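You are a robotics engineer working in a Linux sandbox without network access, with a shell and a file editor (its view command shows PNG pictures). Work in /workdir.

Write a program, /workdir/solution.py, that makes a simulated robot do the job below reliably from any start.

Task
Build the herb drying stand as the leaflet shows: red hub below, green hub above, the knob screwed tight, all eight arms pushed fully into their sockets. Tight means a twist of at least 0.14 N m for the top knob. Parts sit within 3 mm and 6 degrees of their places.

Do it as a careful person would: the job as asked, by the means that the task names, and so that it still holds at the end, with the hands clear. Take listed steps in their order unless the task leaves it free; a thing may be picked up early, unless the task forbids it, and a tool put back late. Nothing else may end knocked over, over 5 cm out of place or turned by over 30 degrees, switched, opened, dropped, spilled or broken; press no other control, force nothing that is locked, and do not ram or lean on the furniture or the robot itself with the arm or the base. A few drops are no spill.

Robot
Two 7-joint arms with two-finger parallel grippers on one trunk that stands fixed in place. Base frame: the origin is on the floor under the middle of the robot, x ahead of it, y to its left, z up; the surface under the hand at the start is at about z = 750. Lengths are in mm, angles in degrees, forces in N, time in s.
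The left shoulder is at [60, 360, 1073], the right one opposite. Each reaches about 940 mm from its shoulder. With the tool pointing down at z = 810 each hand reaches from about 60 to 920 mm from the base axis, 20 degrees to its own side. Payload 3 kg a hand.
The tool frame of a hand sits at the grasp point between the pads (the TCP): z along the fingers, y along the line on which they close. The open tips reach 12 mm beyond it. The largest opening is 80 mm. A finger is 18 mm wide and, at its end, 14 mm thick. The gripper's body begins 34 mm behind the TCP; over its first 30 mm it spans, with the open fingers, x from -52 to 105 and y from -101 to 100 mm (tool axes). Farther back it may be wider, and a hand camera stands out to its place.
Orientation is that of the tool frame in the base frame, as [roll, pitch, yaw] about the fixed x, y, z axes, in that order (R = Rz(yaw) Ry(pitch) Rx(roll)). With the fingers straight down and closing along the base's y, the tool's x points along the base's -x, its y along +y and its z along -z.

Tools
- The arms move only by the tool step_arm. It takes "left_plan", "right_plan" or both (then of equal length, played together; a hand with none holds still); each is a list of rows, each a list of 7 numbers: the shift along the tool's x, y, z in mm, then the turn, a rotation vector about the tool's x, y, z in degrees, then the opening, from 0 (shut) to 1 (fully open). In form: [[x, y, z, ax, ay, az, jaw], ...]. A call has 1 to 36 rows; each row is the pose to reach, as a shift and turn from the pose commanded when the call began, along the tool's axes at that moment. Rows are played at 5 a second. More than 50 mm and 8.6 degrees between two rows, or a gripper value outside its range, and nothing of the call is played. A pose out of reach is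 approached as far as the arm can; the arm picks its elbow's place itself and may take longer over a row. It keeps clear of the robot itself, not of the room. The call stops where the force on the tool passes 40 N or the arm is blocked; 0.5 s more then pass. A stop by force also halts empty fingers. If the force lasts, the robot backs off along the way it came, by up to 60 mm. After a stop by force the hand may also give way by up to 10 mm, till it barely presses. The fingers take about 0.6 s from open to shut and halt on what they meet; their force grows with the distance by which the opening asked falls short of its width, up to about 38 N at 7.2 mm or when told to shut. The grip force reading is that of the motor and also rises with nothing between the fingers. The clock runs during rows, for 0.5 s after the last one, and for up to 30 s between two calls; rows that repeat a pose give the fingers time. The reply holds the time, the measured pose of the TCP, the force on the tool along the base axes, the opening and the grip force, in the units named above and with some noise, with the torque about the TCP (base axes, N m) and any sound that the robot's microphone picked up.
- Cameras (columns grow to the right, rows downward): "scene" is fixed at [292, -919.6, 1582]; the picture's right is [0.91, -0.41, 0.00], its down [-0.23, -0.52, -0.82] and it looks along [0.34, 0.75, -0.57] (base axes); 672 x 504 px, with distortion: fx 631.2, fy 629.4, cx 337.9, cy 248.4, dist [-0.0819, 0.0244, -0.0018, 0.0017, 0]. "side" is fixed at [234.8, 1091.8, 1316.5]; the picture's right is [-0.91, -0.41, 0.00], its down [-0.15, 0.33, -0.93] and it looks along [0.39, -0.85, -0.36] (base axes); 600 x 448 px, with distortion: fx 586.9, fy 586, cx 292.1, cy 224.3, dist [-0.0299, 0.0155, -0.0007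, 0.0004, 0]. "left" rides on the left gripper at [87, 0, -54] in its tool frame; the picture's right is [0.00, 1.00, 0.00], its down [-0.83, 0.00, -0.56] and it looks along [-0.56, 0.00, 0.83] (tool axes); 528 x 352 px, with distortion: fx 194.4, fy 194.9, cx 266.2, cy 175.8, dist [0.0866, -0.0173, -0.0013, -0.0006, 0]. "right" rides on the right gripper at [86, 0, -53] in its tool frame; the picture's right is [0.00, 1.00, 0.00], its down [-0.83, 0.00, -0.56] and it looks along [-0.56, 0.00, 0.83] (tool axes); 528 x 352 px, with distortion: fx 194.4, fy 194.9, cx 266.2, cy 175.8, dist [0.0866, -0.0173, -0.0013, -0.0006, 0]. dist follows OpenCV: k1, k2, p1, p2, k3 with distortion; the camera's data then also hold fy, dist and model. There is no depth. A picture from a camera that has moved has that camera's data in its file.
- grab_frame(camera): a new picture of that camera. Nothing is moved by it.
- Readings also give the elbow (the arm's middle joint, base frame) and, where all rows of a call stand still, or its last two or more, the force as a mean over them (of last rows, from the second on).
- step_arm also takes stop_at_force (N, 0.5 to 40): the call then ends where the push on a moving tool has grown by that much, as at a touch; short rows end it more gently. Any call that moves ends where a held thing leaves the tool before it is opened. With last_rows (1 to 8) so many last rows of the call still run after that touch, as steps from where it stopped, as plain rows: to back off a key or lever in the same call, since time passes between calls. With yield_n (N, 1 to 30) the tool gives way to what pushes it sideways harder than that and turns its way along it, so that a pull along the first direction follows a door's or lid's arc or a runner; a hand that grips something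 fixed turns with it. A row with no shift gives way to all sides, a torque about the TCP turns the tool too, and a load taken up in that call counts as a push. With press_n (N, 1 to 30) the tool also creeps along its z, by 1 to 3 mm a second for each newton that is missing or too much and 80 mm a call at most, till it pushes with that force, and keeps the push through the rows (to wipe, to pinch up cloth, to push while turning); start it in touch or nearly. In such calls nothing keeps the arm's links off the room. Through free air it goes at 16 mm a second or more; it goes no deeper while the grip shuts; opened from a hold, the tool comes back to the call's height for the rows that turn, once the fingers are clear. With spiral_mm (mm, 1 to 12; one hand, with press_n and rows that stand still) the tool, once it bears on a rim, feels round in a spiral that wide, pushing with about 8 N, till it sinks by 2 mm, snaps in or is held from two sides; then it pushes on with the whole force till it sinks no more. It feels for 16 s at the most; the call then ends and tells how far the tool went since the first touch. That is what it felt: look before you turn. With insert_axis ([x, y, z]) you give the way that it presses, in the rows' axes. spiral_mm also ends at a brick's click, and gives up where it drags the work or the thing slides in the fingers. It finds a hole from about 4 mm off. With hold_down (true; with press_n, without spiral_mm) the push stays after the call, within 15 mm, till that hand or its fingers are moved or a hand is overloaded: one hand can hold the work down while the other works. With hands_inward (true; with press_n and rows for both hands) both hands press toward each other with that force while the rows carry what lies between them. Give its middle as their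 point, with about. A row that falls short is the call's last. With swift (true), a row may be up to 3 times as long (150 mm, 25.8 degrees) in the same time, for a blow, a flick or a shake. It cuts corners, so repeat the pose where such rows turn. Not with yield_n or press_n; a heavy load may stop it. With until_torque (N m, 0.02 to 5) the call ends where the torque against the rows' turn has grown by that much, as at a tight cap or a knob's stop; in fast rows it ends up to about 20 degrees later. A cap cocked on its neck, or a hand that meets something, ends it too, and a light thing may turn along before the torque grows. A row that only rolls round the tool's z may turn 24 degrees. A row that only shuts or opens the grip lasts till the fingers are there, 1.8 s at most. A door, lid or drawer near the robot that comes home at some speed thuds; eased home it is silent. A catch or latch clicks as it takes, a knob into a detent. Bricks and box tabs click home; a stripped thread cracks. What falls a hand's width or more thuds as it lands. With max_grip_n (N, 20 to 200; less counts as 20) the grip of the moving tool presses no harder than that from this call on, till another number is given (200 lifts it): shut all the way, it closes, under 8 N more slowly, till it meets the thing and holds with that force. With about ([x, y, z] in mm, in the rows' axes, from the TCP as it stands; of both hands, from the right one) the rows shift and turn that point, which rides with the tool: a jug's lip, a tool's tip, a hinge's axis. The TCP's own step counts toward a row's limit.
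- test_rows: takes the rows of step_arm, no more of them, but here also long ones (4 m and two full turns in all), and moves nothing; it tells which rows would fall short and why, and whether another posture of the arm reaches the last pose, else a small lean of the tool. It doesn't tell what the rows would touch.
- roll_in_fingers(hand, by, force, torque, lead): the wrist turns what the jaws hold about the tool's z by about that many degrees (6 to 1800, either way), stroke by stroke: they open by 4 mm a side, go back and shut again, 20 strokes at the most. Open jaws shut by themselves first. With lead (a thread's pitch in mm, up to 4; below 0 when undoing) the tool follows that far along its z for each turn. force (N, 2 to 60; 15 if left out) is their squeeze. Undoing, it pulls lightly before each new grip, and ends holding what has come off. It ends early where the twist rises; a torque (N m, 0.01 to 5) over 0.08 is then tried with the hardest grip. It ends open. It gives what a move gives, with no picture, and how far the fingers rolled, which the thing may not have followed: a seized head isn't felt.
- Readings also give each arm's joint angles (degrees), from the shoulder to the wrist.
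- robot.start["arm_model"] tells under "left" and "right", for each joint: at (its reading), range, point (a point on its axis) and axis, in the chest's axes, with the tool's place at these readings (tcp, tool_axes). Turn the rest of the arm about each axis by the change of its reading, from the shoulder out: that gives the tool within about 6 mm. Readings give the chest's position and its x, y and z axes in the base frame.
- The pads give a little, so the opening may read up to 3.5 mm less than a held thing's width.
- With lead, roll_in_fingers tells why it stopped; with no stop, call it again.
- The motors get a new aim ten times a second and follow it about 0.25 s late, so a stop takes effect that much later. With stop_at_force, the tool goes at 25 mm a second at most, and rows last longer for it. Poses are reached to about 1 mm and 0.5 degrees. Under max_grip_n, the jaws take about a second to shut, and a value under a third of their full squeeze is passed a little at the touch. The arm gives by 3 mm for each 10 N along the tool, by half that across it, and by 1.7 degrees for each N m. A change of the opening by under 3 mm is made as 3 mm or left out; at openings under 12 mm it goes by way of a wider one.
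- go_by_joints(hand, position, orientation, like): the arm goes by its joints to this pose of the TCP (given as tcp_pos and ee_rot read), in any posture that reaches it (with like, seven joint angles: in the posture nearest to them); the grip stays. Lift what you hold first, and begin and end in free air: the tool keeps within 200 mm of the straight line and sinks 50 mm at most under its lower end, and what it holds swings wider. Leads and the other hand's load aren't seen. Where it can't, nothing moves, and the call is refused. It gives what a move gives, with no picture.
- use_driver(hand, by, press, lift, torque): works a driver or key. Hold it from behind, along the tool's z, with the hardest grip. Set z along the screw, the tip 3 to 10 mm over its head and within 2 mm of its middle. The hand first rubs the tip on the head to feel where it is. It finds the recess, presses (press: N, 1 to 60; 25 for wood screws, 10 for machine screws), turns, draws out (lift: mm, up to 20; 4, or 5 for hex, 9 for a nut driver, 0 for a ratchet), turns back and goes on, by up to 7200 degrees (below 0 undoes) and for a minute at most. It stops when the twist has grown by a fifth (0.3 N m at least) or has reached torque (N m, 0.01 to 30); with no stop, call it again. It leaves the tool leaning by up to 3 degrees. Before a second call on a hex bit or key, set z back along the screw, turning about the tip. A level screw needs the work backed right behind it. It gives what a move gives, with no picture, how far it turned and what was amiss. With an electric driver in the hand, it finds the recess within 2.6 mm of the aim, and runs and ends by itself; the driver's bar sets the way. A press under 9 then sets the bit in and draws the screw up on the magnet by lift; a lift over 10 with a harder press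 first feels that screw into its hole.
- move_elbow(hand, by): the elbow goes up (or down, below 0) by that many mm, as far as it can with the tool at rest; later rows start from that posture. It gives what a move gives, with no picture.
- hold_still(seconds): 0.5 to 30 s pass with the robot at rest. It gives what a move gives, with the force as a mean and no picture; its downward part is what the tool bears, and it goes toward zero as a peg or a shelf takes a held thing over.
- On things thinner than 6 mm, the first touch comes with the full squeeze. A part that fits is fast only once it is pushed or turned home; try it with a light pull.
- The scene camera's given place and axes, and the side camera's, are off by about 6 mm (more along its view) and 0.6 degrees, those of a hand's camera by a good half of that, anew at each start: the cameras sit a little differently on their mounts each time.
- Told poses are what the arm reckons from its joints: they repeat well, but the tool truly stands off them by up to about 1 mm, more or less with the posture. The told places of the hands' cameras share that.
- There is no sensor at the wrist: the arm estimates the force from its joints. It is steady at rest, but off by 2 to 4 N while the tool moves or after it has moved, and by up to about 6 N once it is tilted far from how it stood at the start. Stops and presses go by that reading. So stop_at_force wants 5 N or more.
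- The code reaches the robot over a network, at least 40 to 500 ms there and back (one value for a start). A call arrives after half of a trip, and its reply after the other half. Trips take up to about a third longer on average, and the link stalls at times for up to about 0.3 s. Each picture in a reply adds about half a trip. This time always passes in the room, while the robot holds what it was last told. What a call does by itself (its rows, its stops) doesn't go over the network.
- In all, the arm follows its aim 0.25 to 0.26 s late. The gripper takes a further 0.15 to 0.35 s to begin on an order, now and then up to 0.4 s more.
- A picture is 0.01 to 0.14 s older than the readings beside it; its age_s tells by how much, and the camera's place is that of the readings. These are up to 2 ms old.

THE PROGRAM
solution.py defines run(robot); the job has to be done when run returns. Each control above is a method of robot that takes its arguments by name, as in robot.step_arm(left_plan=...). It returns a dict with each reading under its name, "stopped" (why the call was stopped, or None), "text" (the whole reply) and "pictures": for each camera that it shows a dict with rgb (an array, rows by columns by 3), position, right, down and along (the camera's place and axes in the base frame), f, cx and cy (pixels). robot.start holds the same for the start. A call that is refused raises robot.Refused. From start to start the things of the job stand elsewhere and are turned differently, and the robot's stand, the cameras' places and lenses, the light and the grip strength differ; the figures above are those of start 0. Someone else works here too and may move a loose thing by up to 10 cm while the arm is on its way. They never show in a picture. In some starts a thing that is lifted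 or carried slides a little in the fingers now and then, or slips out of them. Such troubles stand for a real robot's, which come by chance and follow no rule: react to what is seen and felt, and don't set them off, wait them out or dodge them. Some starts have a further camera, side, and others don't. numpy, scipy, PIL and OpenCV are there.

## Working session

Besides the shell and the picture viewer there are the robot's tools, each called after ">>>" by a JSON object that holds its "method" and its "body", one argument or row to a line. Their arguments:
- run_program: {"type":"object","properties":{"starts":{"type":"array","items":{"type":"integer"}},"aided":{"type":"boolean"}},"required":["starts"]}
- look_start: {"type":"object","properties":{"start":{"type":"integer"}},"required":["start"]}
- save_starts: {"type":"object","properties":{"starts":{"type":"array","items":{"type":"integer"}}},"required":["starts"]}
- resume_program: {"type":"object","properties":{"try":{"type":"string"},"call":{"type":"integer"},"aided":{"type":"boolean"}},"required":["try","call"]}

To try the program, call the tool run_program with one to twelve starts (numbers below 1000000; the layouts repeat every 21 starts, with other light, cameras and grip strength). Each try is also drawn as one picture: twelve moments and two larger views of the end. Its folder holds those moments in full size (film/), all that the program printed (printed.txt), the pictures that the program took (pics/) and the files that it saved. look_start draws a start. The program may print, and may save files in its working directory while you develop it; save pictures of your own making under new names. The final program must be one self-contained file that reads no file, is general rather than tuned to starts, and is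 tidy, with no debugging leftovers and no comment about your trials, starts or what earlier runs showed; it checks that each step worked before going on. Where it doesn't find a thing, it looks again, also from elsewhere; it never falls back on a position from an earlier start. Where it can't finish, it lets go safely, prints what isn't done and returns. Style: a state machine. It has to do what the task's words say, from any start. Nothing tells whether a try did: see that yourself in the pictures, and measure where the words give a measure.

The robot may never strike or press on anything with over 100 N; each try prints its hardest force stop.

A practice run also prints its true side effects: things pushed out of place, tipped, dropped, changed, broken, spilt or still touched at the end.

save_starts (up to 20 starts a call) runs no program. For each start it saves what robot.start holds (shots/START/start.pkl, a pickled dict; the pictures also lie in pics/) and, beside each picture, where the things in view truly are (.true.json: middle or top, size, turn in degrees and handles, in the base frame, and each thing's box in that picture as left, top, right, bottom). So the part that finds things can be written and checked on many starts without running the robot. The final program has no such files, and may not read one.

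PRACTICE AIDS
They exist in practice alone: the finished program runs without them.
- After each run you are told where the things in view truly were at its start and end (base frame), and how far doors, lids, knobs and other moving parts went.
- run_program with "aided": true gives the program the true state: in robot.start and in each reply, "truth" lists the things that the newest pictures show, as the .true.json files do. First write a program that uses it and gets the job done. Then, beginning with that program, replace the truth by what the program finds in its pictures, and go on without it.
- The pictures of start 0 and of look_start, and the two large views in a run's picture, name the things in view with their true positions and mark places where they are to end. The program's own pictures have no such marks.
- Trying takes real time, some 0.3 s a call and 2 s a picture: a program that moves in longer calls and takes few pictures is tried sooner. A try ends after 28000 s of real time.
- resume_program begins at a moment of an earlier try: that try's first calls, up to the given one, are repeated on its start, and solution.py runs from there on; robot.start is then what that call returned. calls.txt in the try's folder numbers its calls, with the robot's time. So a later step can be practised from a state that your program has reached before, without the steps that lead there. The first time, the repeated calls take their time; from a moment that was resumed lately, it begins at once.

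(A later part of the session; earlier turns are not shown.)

>>> {"method": "run_program", "body": {
  "starts": [400,401,402,403,450,452,455,457,459,461]
}}

```text
start 400: the program ran to its end; ended at 859 s after 373 calls; force stops 0; side effects: none; picture: runs/043_start400/film.png
truly, at the start (base frame, mm): herb stand post middle [850.0, 191.0, 782.0], turned 160.0 degrees; hub spacer middle [645.0, -20.0, 774.0], turned -124.0 degrees; drying arm middle [770.0, 195.0, 773.0], turned 0.0 degrees; drying arm middle [724.0, 195.0, 773.0], turned 0.0 degrees; drying arm middle [678.0, 195.0, 773.0], turned 0.0 degrees; drying arm middle [632.0, 195.0, 773.0], turned 0.0 degrees; red hub middle [739.0, -167.0, 772.0], turned 87.0 degrees; drying arm middle [770.0, -295.0, 773.0], turned 0.0 degrees; drying arm middle [724.0, -295.0, 773.0], turned 0.0 degrees; drying arm middle [678.0, -295.0, 773.0], turned 0.0 degrees; drying arm middle [632.0, -295.0, 773.0], turned 0.0 degrees; green hub middle [901.0, -289.0, 769.0], turned 2.0 degrees; top knob middle [826.0, -144.0, 775.0], turned -149.0 degrees; herb stand work board middle [740.0, -50.0, 765.0], turned -90.0 degrees; herb stand foot middle [790.0, -50.0, 773.0], turned -90.0 degrees
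truly, at the end (base frame, mm): herb stand post middle [752.0, -50.0, 876.0], turned -111.0 degrees; hub spacer middle [752.0, -50.0, 933.0], turned 141.0 degrees; drying arm middle [770.0, 195.0, 773.0], turned 0.0 degrees; drying arm middle [724.0, 195.0, 773.0], turned 0.0 degrees; drying arm middle [678.0, 195.0, 773.0], turned 0.0 degrees; drying arm middle [632.0, 195.0, 773.0], turned 0.0 degrees; red hub middle [751.0, -50.0, 905.0], turned 69.0 degrees; drying arm middle [770.0, -295.0, 773.0], turned 0.0 degrees; drying arm middle [724.0, -295.0, 773.0], turned 0.0 degrees; drying arm middle [678.0, -295.0, 773.0], turned 0.0 degrees; drying arm middle [632.0, -295.0, 773.0], turned 0.0 degrees; green hub middle [751.0, -50.0, 961.0], turned 69.0 degrees; top knob middle [752.0, -50.0, 997.0], turned 9.0 degrees; herb stand foot middle [752.0, -50.0, 773.0], turned -110.0 degrees; herb stand work board middle [740.0, -50.0, 765.0], turned -90.0 degrees; herb stand leaflet middle [1076.0, -11.0, 883.0], turned -86.0 degrees
truly, parts that move: kitchen scale tare button slides from 0 (shut) to 2 (open) mm: -0 at the start, -0 to -0 on the way, -0 at the end
mode 0
fetch: the knob lies where no hand can take it
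post: in place
red: in place
spacer: in place
green: in place
put_in: the knob could not be put in as it was held
knob: in place

start 401: the program ran to its end; ended at 1327 s after 544 calls; force stops 0; side effects: none; picture: runs/043_start401/film.png
truly, at the start (base frame, mm): herb stand post middle [850.0, 191.0, 782.0], turned 160.0 degrees; hub spacer middle [624.0, 5.0, 774.0], turned -104.0 degrees; drying arm middle [770.0, 195.0, 773.0], turned 0.0 degrees; drying arm middle [724.0, 195.0, 773.0], turned 0.0 degrees; drying arm middle [678.0, 195.0, 773.0], turned 0.0 degrees; drying arm middle [632.0, 195.0, 773.0], turned 0.0 degrees; red hub middle [860.0, -181.0, 772.0], turned 141.0 degrees; drying arm middle [770.0, -295.0, 773.0], turned 0.0 degrees; drying arm middle [724.0, -295.0, 773.0], turned 0.0 degrees; drying arm middle [678.0, -295.0, 773.0], turned 0.0 degrees; drying arm middle [632.0, -295.0, 773.0], turned 0.0 degrees; green hub middle [870.0, -326.0, 772.0], turned 2.0 degrees; top knob middle [678.0, -87.0, 775.0], turned 136.0 degrees; herb stand work board middle [740.0, -50.0, 765.0], turned -90.0 degrees; herb stand foot middle [790.0, -50.0, 773.0], turned -90.0 degrees
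truly, at the end (base frame, mm): herb stand post middle [752.0, -52.0, 876.0], turned -109.0 degrees; hub spacer middle [752.0, -53.0, 933.0], turned 174.0 degrees; drying arm middle [770.0, 195.0, 773.0], turned 0.0 degrees; drying arm middle [724.0, 195.0, 773.0], turned 0.0 degrees; drying arm middle [678.0, 195.0, 773.0], turned 0.0 degrees; drying arm middle [632.0, 195.0, 773.0], turned 0.0 degrees; red hub middle [752.0, -52.0, 905.0], turned 161.0 degrees; drying arm middle [770.0, -295.0, 773.0], turned 0.0 degrees; drying arm middle [724.0, -295.0, 773.0], turned 0.0 degrees; drying arm middle [678.0, -295.0, 773.0], turned 0.0 degrees; drying arm middle [632.0, -295.0, 773.0], turned 0.0 degrees; green hub middle [751.0, -52.0, 961.0], turned 71.0 degrees; top knob middle [638.0, -148.0, 775.0], turned 44.0 degrees; herb stand work board middle [740.0, -50.0, 765.0], turned -90.0 degrees; herb stand foot middle [752.0, -52.0, 773.0], turned -110.0 degrees
truly, parts that move: kitchen scale tare button slides from 0 (shut) to 2 (open) mm: -0 at the start, -0 to -0 on the way, -0 at the end
mode 1
post: in place
red: in place
spacer: in place
green: in place
fetch: the fingers shut to 35 mm on the knob
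put_in: the knob has shifted in the fingers
put_in: the knob has shifted in the fingers
put_in: the knob does not go in
put_in: the knob does not go in
put_in: the knob has shifted in the fingers

start 402: the program ran to its end; ended at 1411 s after 570 calls; force stops 0; side effects: ht finial is still touched; picture: runs/043_start402/film.png
truly, at the start (base frame, mm): herb stand post middle [850.0, 141.0, 782.0], turned 158.0 degrees; hub spacer middle [612.0, -74.0, 774.0], turned 168.0 degrees; drying arm middle [770.0, 145.0, 773.0], turned 0.0 degrees; drying arm middle [724.0, 145.0, 773.0], turned 0.0 degrees; drying arm middle [678.0, 145.0, 773.0], turned 0.0 degrees; drying arm middle [632.0, 145.0, 773.0], turned 0.0 degrees; red hub middle [838.0, -250.0, 772.0], turned -45.0 degrees; drying arm middle [770.0, -345.0, 773.0], turned 0.0 degrees; drying arm middle [724.0, -345.0, 773.0], turned 0.0 degrees; drying arm middle [678.0, -345.0, 773.0], turned 0.0 degrees; drying arm middle [632.0, -345.0, 773.0], turned 0.0 degrees; green hub middle [884.0, -424.0, 772.0], turned -106.0 degrees; top knob middle [667.0, -154.0, 775.0], turned -166.0 degrees
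truly, at the end (base frame, mm): herb stand post middle [752.0, -102.0, 876.0], turned -103.0 degrees; hub spacer middle [752.0, -101.0, 933.0], turned 90.0 degrees; drying arm middle [770.0, 145.0, 773.0], turned 0.0 degrees; drying arm middle [724.0, 145.0, 773.0], turned 0.0 degrees; drying arm middle [678.0, 145.0, 773.0], turned 0.0 degrees; drying arm middle [632.0, 145.0, 773.0], turned 0.0 degrees; red hub middle [753.0, -101.0, 905.0], turned -13.0 degrees; drying arm middle [770.0, -345.0, 773.0], turned 0.0 degrees; drying arm middle [724.0, -345.0, 773.0], turned 0.0 degrees; drying arm middle [678.0, -345.0, 773.0], turned 0.0 degrees; drying arm middle [632.0, -345.0, 773.0], turned 0.0 degrees; green hub middle [752.0, -102.0, 961.0], turned -102.0 degrees; top knob middle [631.0, -18.0, 774.0], turned -126.0 degrees; herb stand work board middle [740.0, -100.0, 765.0], turned -90.0 degrees; herb stand foot middle [752.0, -102.0, 773.0], turned -103.0 degrees
truly, parts that move: kitchen scale tare button slides from 0 (shut) to 2 (open) mm: -0 at the start, -0 to -0 on the way, -0 at the end
mode 0
fetch: the knob lies where no hand can take it
post: in place
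red: in place
spacer: in place
green: in place
put_in: the knob does not go in
put_in: the knob has shifted in the fingers
put_in: the knob has shifted in the fingers
fetch: the knob had to be moved first
fetch: the fingers shut to 35 mm on the knob
fetch: the fingers shut to 34 mm on the knob

start 403: the program ran to its end; ended at 1232 s after 501 calls; force stops 0; side effects: none; picture: runs/043_start403/film.png
truly, at the start (base frame, mm): herb stand post middle [850.0, 191.0, 782.0], turned 161.0 degrees; hub spacer middle [610.0, -2.0, 774.0], turned -74.0 degrees; drying arm middle [770.0, 195.0, 773.0], turned 0.0 degrees; drying arm middle [724.0, 195.0, 773.0], turned 0.0 degrees; drying arm middle [678.0, 195.0, 773.0], turned 0.0 degrees; drying arm middle [632.0, 195.0, 773.0], turned 0.0 degrees; red hub middle [900.0, -201.0, 769.0], turned -30.0 degrees; drying arm middle [770.0, -295.0, 773.0], turned 0.0 degrees; drying arm middle [724.0, -295.0, 773.0], turned 0.0 degrees; drying arm middle [678.0, -295.0, 773.0], turned 0.0 degrees; drying arm middle [632.0, -295.0, 773.0], turned 0.0 degrees; green hub middle [882.0, -345.0, 772.0], turned -83.0 degrees; top knob middle [733.0, -149.0, 775.0], turned 138.0 degrees; herb stand work board middle [740.0, -50.0, 765.0], turned -90.0 degrees; herb stand foot middle [790.0, -50.0, 773.0], turned -90.0 degrees
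truly, at the end (base frame, mm): herb stand post middle [752.0, -49.0, 876.0], turned -111.0 degrees; hub spacer middle [752.0, -49.0, 933.0], turned -134.0 degrees; drying arm middle [770.0, 195.0, 773.0], turned 0.0 degrees; drying arm middle [724.0, 195.0, 773.0], turned 0.0 degrees; drying arm middle [678.0, 195.0, 773.0], turned 0.0 degrees; drying arm middle [632.0, 195.0, 773.0], turned 0.0 degrees; red hub middle [752.0, -49.0, 905.0], turned -21.0 degrees; drying arm middle [770.0, -295.0, 773.0], turned 0.0 degrees; drying arm middle [724.0, -295.0, 773.0], turned 0.0 degrees; drying arm middle [678.0, -295.0, 773.0], turned 0.0 degrees; drying arm middle [632.0, -295.0, 773.0], turned 0.0 degrees; green hub middle [752.0, -49.0, 961.0], turned -21.0 degrees; top knob middle [752.0, -49.0, 997.0], turned 8.0 degrees; herb stand foot middle [752.0, -50.0, 773.0], turned -111.0 degrees; herb stand work board middle [740.0, -50.0, 765.0], turned -90.0 degrees; herb stand leaflet middle [1090.0, -32.0, 883.0], turned -83.0 degrees
mode 1
fetch: the knob lies where no hand can take it
post: in place
red: in place
spacer: in place
green: in place
fetch: the fingers shut to 29 mm on the knob
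put_in: the knob has shifted in the fingers
put_in: the knob is not seen in its place
fetch: the knob had to be moved first
knob: in place

start 450: the program ran to its end; ended at 1500 s after 601 calls; force stops 0; side effects: ht arm8 is still touched; picture: runs/043_start450/film.png
truly, at the start (base frame, mm): herb stand post middle [850.0, 191.0, 782.0], turned 159.0 degrees; hub spacer middle [643.0, -23.0, 774.0], turned 6.0 degrees; drying arm middle [770.0, 195.0, 773.0], turned 0.0 degrees; drying arm middle [724.0, 195.0, 773.0], turned 0.0 degrees; drying arm middle [678.0, 195.0, 773.0], turned 0.0 degrees; drying arm middle [632.0, 195.0, 773.0], turned 0.0 degrees; red hub middle [838.0, -200.0, 772.0], turned -45.0 degrees; drying arm middle [770.0, -295.0, 773.0], turned 0.0 degrees; drying arm middle [724.0, -295.0, 773.0], turned 0.0 degrees; drying arm middle [678.0, -295.0, 773.0], turned 0.0 degrees; drying arm middle [632.0, -295.0, 773.0], turned 0.0 degrees; green hub middle [889.0, -356.0, 772.0], turned -25.0 degrees; top knob middle [691.0, -141.0, 775.0], turned -64.0 degrees
truly, at the end (base frame, mm): herb stand post middle [751.0, -50.0, 876.0], turned -110.0 degrees; hub spacer middle [752.0, -51.0, 933.0], turned -48.0 degrees; drying arm middle [780.0, 28.0, 917.0], turned -16.0 degrees; drying arm middle [673.0, -21.0, 917.0], turned 65.0 degrees; drying arm middle [827.0, -16.0, 973.0], turned -40.0 degrees; drying arm middle [717.0, 25.0, 973.0], turned 44.0 degrees; red hub middle [751.0, -50.0, 905.0], turned -20.0 degrees; drying arm middle [829.0, -79.0, 917.0], turned 65.0 degrees; drying arm middle [722.0, -128.0, 917.0], turned -25.0 degrees; drying arm middle [786.0, -126.0, 974.0], turned 6.0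 degrees; drying arm middle [653.0, -96.0, 984.0], turned -93.0 degrees; green hub middle [751.0, -50.0, 961.0], turned -21.0 degrees; top knob middle [751.0, -50.0, 990.0], turned 85.0 degrees; herb stand foot middle [751.0, -50.0, 773.0], turned -110.0 degrees; herb stand work board middle [740.0, -50.0, 765.0], turned -90.0 degrees; herb stand leaflet middle [1084.0, 27.0, 883.0], turned -86.0 degrees
truly, parts that move: kitchen scale tare button slides from 0 (shut) to 2 (open) mm: -0 at the start, -0 to -0 on the way, -0 at the end
mode None
post: in place
red: in place
fetch: the spacer is no longer where it was
spacer: in place
green: in place
knob: in place
knob: tight
red arm 1: in place
red arm 2: in place
red arm 3: in place
red arm 4: in place
green arm 1: in place
green arm 2: in place
green arm 3: in place

start 452: the program ran to its end; ended at 1503 s after 603 calls; force stops 0; side effects: ht arm8 is still touched; picture: runs/043_start452/film.png
truly, at the start (base frame, mm): herb stand post middle [850.0, 91.0, 782.0], turned 159.0 degrees; hub spacer middle [617.0, -138.0, 774.0], turned -120.0 degrees; drying arm middle [770.0, 95.0, 773.0], turned 0.0 degrees; drying arm middle [724.0, 95.0, 773.0], turned 0.0 degrees; drying arm middle [678.0, 95.0, 773.0], turned 0.0 degrees; drying arm middle [632.0, 95.0, 773.0], turned 0.0 degrees; red hub middle [903.0, -272.0, 768.0], turned 179.0 degrees; drying arm middle [770.0, -395.0, 773.0], turned 0.0 degrees; drying arm middle [724.0, -395.0, 773.0], turned 0.0 degrees; drying arm middle [678.0, -395.0, 773.0], turned 0.0 degrees; drying arm middle [632.0, -395.0, 773.0], turned 0.0 degrees; green hub middle [847.0, -455.0, 772.0], turned 167.0 degrees; top knob middle [721.0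, -274.0, 775.0], turned 52.0 degrees; herb stand work board middle [740.0, -150.0, 765.0], turned -90.0 degrees; herb stand foot middle [790.0, -150.0, 773.0], turned -90.0 degrees
truly, at the end (base frame, mm): herb stand post middle [753.0, -151.0, 876.0], turned -17.0 degrees; hub spacer middle [753.0, -151.0, 933.0], turned -124.0 degrees; drying arm middle [778.0, -72.0, 917.0], turned -13.0 degrees; drying arm middle [714.0, -77.0, 973.0], turned 53.0 degrees; drying arm middle [674.0, -126.0, 918.0], turned 93.0 degrees; drying arm middle [826.0, -112.0, 974.0], turned -18.0 degrees; red hub middle [753.0, -151.0, 905.0], turned 73.0 degrees; drying arm middle [832.0, -176.0, 918.0], turned 65.0 degrees; drying arm middle [728.0, -231.0, 917.0], turned -22.0 degrees; drying arm middle [791.0, -225.0, 974.0], turned -14.0 degrees; drying arm middle [658.0, -202.0, 984.0], turned -94.0 degrees; green hub middle [753.0, -151.0, 961.0], turned 163.0 degrees; top knob middle [753.0, -151.0, 990.0], turned -168.0 degrees; herb stand foot middle [753.0, -151.0, 773.0], turned -107.0 degrees; herb stand work board middle [740.0, -150.0, 765.0], turned -90.0 degrees
mode None
post: in place
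red: in place
spacer: in place
green: in place
knob: in place
knob: tight
red arm 1: in place
red arm 2: in place
red arm 3: in place
red arm 4: in place
green arm 1: in place
green arm 2: in place
green arm 3: in place

start 455: the program ran to its end; ended at 1504 s after 620 calls; force stops 0; side effects: none; picture: runs/043_start455/film.png
truly, at the start (base frame, mm): herb stand post middle [850.0, 241.0, 782.0], turned 161.0 degrees; hub spacer middle [649.0, 7.0, 774.0], turned 171.0 degrees; drying arm middle [770.0, 245.0, 773.0], turned 0.0 degrees; drying arm middle [724.0, 245.0, 773.0], turned 0.0 degrees; drying arm middle [678.0, 245.0, 773.0], turned 0.0 degrees; drying arm middle [632.0, 245.0, 773.0], turned 0.0 degrees; red hub middle [877.0, -150.0, 772.0], turned 158.0 degrees; drying arm middle [770.0, -245.0, 773.0], turned 0.0 degrees; drying arm middle [724.0, -245.0, 773.0], turned 0.0 degrees; drying arm middle [678.0, -245.0, 773.0], turned 0.0 degrees; drying arm middle [632.0, -245.0, 773.0], turned 0.0 degrees; green hub middle [851.0, -286.0, 772.0], turned -124.0 degrees; top knob middle [750.0, -103.0, 775.0], turned 180.0 degrees; herb stand work board middle [740.0, 0.0, 765.0], turned -90.0 degrees; herb stand foot middle [790.0, 0.0, 773.0], turned -90.0 degrees
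truly, at the end (base frame, mm): herb stand post middle [752.0, -14.0, 876.0], turned -109.0 degrees; hub spacer middle [753.0, -15.0, 933.0], turned 159.0 degrees; drying arm middle [781.0, 64.0, 917.0], turned -15.0 degrees; drying arm middle [674.0, 14.0, 917.0], turned 65.0 degrees; drying arm middle [827.0, 21.0, 974.0], turned -48.0 degrees; drying arm middle [717.0, 61.0, 974.0], turned 44.0 degrees; red hub middle [752.0, -14.0, 905.0], turned 160.0 degrees; drying arm middle [831.0, -43.0, 917.0], turned 65.0 degrees; drying arm middle [724.0, -93.0, 917.0], turned -25.0 degrees; drying arm middle [788.0, -89.0, 974.0], turned 8.0 degrees; drying arm middle [632.0, -245.0, 773.0], turned 0.0 degrees; green hub middle [752.0, -14.0, 961.0], turned -110.0 degrees; top knob middle [752.0, -14.0, 990.0], turned -27.0 degrees; herb stand foot middle [752.0, -14.0, 773.0], turned -110.0 degrees; herb stand work board middle [740.0, 0.0, 765.0], turned -90.0 degrees; herb stand leaflet middle [1088.0, 33.0, 883.0], turned -84.0 degrees
truly, parts that move: kitchen scale tare button slides from 0 (shut) to 2 (open) mm: -0 at the start, -0 to -0 on the way, -0 at the end
mode None
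post: in place
red: in place
spacer: in place
fetch: the right hand was held up lifting the green: stopped in row 2 (right hand): the held thing left the tool; the commanded pose is now the measured one
green: in place
knob: in place
knob: tight
red arm 1: in place
red arm 2: in place
red arm 3: in place
red arm 4: in place
green arm 1: in place
green arm 2: in place
green arm 3: in place

start 457: the program ran to its end; ended at 1507 s after 576 calls; force stops 0; side effects: ht arm8 is still touched; picture: runs/043_start457/film.png
truly, at the start (base frame, mm): herb stand post middle [850.0, 141.0, 782.0], turned 159.0 degrees; hub spacer middle [627.0, -41.0, 774.0], turned 92.0 degrees; drying arm middle [770.0, 145.0, 773.0], turned 0.0 degrees; drying arm middle [724.0, 145.0, 773.0], turned 0.0 degrees; drying arm middle [678.0, 145.0, 773.0], turned 0.0 degrees; drying arm middle [632.0, 145.0, 773.0], turned 0.0 degrees; red hub middle [838.0, -250.0, 772.0], turned -45.0 degrees; drying arm middle [770.0, -345.0, 773.0], turned 0.0 degrees; drying arm middle [724.0, -345.0, 773.0], turned 0.0 degrees; drying arm middle [678.0, -345.0, 773.0], turned 0.0 degrees; drying arm middle [632.0, -345.0, 773.0], turned 0.0 degrees; green hub middle [866.0, -404.0, 772.0], turned 57.0 degrees; top knob middle [682.0, -60.0, 775.0], turned 159.0 degrees; herb stand work board middle [740.0, -100.0, 765.0], turned -90.0 degrees; herb stand foot middle [790.0, -100.0, 773.0], turned -90.0 degrees
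truly, at the end (base frame, mm): herb stand post middle [755.0, -114.0, 876.0], turned -106.0 degrees; hub spacer middle [755.0, -113.0, 933.0], turned 107.0 degrees; drying arm middle [779.0, -34.0, 917.0], turned -12.0 degrees; drying arm middle [828.0, -74.0, 974.0], turned -45.0 degrees; drying arm middle [715.0, -41.0, 974.0], turned 49.0 degrees; drying arm middle [675.0, -90.0, 917.0], turned 99.0 degrees; red hub middle [755.0, -114.0, 905.0], turned -16.0 degrees; drying arm middle [835.0, -138.0, 917.0], turned 69.0 degrees; drying arm middle [732.0, -194.0, 917.0], turned -20.0 degrees; drying arm middle [795.0, -187.0, 973.0], turned 3.0 degrees; drying arm middle [660.0, -167.0, 985.0], turned -88.0 degrees; green hub middle [755.0, -114.0, 961.0], turned 74.0 degrees; top knob middle [755.0, -114.0, 990.0], turned -69.0 degrees; herb stand foot middle [755.0, -114.0, 773.0], turned -106.0 degrees; herb stand work board middle [740.0, -100.0, 765.0], turned -90.0 degrees
truly, parts that move: kitchen scale tare button slides from 0 (shut) to 2 (open) mm: -0 at the start, -0 to -0 on the way, -0 at the end
mode None
post: in place
red: in place
spacer: in place
green: in place
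knob: in place
knob: tight
red arm 1: in place
red arm 2: in place
red arm 3: in place
red arm 4: in place
green arm 1: in place
green arm 2: in place
green arm 3: in place

start 459: the program ran to its end; ended at 1500 s after 538 calls; force stops 0; side effects: none; picture: runs/043_start459/film.png
truly, at the start (base frame, mm): herb stand post middle [850.0, 191.0, 782.0], turned 158.0 degrees; hub spacer middle [610.0, -62.0, 774.0], turned -38.0 degrees; drying arm middle [770.0, 195.0, 773.0], turned 0.0 degrees; drying arm middle [724.0, 195.0, 773.0], turned 0.0 degrees; drying arm middle [678.0, 195.0, 773.0], turned 0.0 degrees; drying arm middle [632.0, 195.0, 773.0], turned 0.0 degrees; red hub middle [881.0, -191.0, 772.0], turned -96.0 degrees; drying arm middle [770.0, -295.0, 773.0], turned 0.0 degrees; drying arm middle [724.0, -295.0, 773.0], turned 0.0 degrees; drying arm middle [678.0, -295.0, 773.0], turned 0.0 degrees; drying arm middle [632.0, -295.0, 773.0], turned 0.0 degrees; green hub middle [867.0, -416.0, 772.0], turned -130.0 degrees; top knob middle [667.0, -117.0, 775.0], turned -145.0 degrees; herb stand work board middle [740.0, -50.0, 765.0], turned -90.0 degrees; herb stand foot middle [790.0, -50.0, 773.0], turned -90.0 degrees
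truly, at the end (base frame, mm): herb stand post middle [752.0, -50.0, 876.0], turned -111.0 degrees; hub spacer middle [752.0, -50.0, 933.0], turned -28.0 degrees; drying arm middle [784.0, 27.0, 917.0], turned -18.0 degrees; drying arm middle [675.0, -18.0, 917.0], turned 63.0 degrees; drying arm middle [828.0, -18.0, 974.0], turned -51.0 degrees; drying arm middle [719.0, 26.0, 974.0], turned 42.0 degrees; red hub middle [752.0, -50.0, 905.0], turned -112.0 degrees; drying arm middle [829.0, -82.0, 917.0], turned 63.0 degrees; drying arm middle [720.0, -127.0, 917.0], turned -27.0 degrees; drying arm middle [678.0, -295.0, 773.0], turned 0.0 degrees; drying arm middle [632.0, -295.0, 773.0], turned 0.0 degrees; green hub middle [752.0, -50.0, 961.0], turned -112.0 degrees; top knob middle [752.0, -50.0, 990.0], turned -73.0 degrees; herb stand work board middle [740.0, -50.0, 765.0], turned -90.0 degrees; herb stand foot middle [752.0, -50.0, 773.0], turned -111.0 degrees; axle cap middle [715.0, -335.0, 355.0], turned -90.0 degrees
mode None
post: in place
fetch: the red is no longer where it was
red: in place
spacer: in place
green: in place
knob: in place
knob: tight
red arm 1: in place
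red arm 2: in place
red arm 3: in place
red arm 4: in place
green arm 1: in place
green arm 2: in place

start 461: the program ran to its end; ended at 1503 s after 570 calls; force stops 0; side effects: ht arm7 is still touched; picture: runs/043_start461/film.png
truly, at the start (base frame, mm): herb stand post middle [850.0, 241.0, 782.0], turned 157.0 degrees; hub spacer middle [643.0, -15.0, 774.0], turned 65.0 degrees; drying arm middle [770.0, 245.0, 773.0], turned 0.0 degrees; drying arm middle [724.0, 245.0, 773.0], turned 0.0 degrees; drying arm middle [678.0, 245.0, 773.0], turned 0.0 degrees; drying arm middle [632.0, 245.0, 773.0], turned 0.0 degrees; red hub middle [878.0, -159.0, 772.0], turned -162.0 degrees; drying arm middle [770.0, -245.0, 773.0], turned 0.0 degrees; drying arm middle [724.0, -245.0, 773.0], turned 0.0 degrees; drying arm middle [678.0, -245.0, 773.0], turned 0.0 degrees; drying arm middle [632.0, -245.0, 773.0], turned 0.0 degrees; green hub middle [859.0, -318.0, 772.0], turned -13.0 degrees; top knob middle [640.0, -112.0, 775.0], turned 54.0 degrees; herb stand work board middle [740.0, 0.0, 765.0], turned -90.0 degrees; herb stand foot middle [790.0, 0.0, 773.0], turned -90.0 degrees
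truly, at the end (base frame, mm): herb stand post middle [755.0, -14.0, 876.0], turned -108.0 degrees; hub spacer middle [755.0, -14.0, 933.0], turned 75.0 degrees; drying arm middle [781.0, 65.0, 917.0], turned -14.0 degrees; drying arm middle [676.0, 12.0, 917.0], turned 67.0 degrees; drying arm middle [830.0, 23.0, 973.0], turned -38.0 degrees; drying arm middle [718.0, 60.0, 974.0], turned 45.0 degrees; red hub middle [755.0, -14.0, 905.0], turned -108.0 degrees; drying arm middle [834.0, -40.0, 917.0], turned 67.0 degrees; drying arm middle [729.0, -93.0, 917.0], turned -23.0 degrees; drying arm middle [803.0, -113.0, 984.0], turned 163.0 degrees; drying arm middle [632.0, -245.0, 773.0], turned 0.0 degrees; green hub middle [755.0, -14.0, 961.0], turned -18.0 degrees; top knob middle [755.0, -14.0, 990.0], turned -169.0 degrees; herb stand foot middle [755.0, -14.0, 773.0], turned -110.0 degrees; herb stand work board middle [740.0, 0.0, 765.0], turned -90.0 degrees; herb stand leaflet middle [1092.0, 58.0, 883.0], turned -101.0 degrees
mode None
post: in place
red: in place
spacer: in place
green: in place
knob: in place
knob: tight
red arm 1: in place
red arm 2: in place
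red arm 3: in place
red arm 4: in place
green arm 1: in place
green arm 2: in place
put_in: the right arm did not get through: stopped (right hand): the held thing left the tool; the commanded pose is now the measured one
```

```bash
cd /workdir; ls; ls runs | tail -20; wc -l src/*; cat dev/tests2.py
```

```text
__pycache__
dev
pics
runs
shots
solution.py
src
src_bak_038
src_bak_040
src_bak_041
src_bak_0435
start0
041_start427
041_start428
041_start430
041_start435
041_start437
041_start439
042_start400
042_start401
042_start402
042_start403
043_start400
043_start401
043_start402
043_start403
043_start450
043_start452
043_start455
043_start457
043_start459
043_start461
    83 src/a_geometry.py
   129 src/b_shape.py
   115 src/c_parts.py
   260 src/d_vision.py
    91 src/e_arm.py
    71 src/f_rig.py
   190 src/g_room.py
   227 src/h_find.py
   215 src/i_plan.py
   247 src/j_bench.py
   528 src/k_skills.py
   219 src/l_job.py
  2375 total
STOP_TROUBLES=8; STOP_TIME=1500
MODES={400:0,401:1,402:0,403:1}
_run=run
def run(robot):
    mode=None
    for n,m in MODES.items():
        s=pickle.load(open(f'/workdir/shots/{n}/start.pkl','rb'))
        if all(np.abs(np.subtract(s[k],robot.start[k])).max()<0.6 for k in ('left_tcp_pos','right_tcp_pos')) and np.abs(np.subtract(s['pictures']['scene']['position'],robot.start['pictures']['scene']['position'])).max()<0.2: mode=m
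    builtins.print('mode',mode); done=set()
    fe=Job.fetch
    def fetch(self):
        n=next((k for k in SMALL if k not in done),None)
        if n is None or mode is None: return fe(self)
        done.add(n)
        def goals(body):
            Ts=[pl@turn(Z,yaw)@shift(z=h)@turn(Y,-tl)@shift(z=-MIDDLE[n]) for pl in self.free_places(body) for yaw in range(0,360,30) for h in (24,34) for tl in (60,75)]
            return [Goal(T,shift(z=LIFT)@T,T[2,3]/20-38) for T in Ts]
        self.board_goals=goals
        try: self.bring_near(*self.locate(n))
        finally: del self.board_goals
        log('TEST tipped')
        ends=(n=='knob')==(mode==0); g=grasps
        body,view=self.locate(n)
        globals()['grasps']=lambda k:[x for x in g(k) if not x.firm and (x.width>=30)==ends]
        try: self.bring_near(body,view)
        finally: globals()['grasps']=g
        log('TEST moved loosely',ends)
        return 'choose'
    Job.fetch=fetch
    def halt(self): raise Halt
    if mode is not None: Job.tighten=halt
    _run(robot)
```

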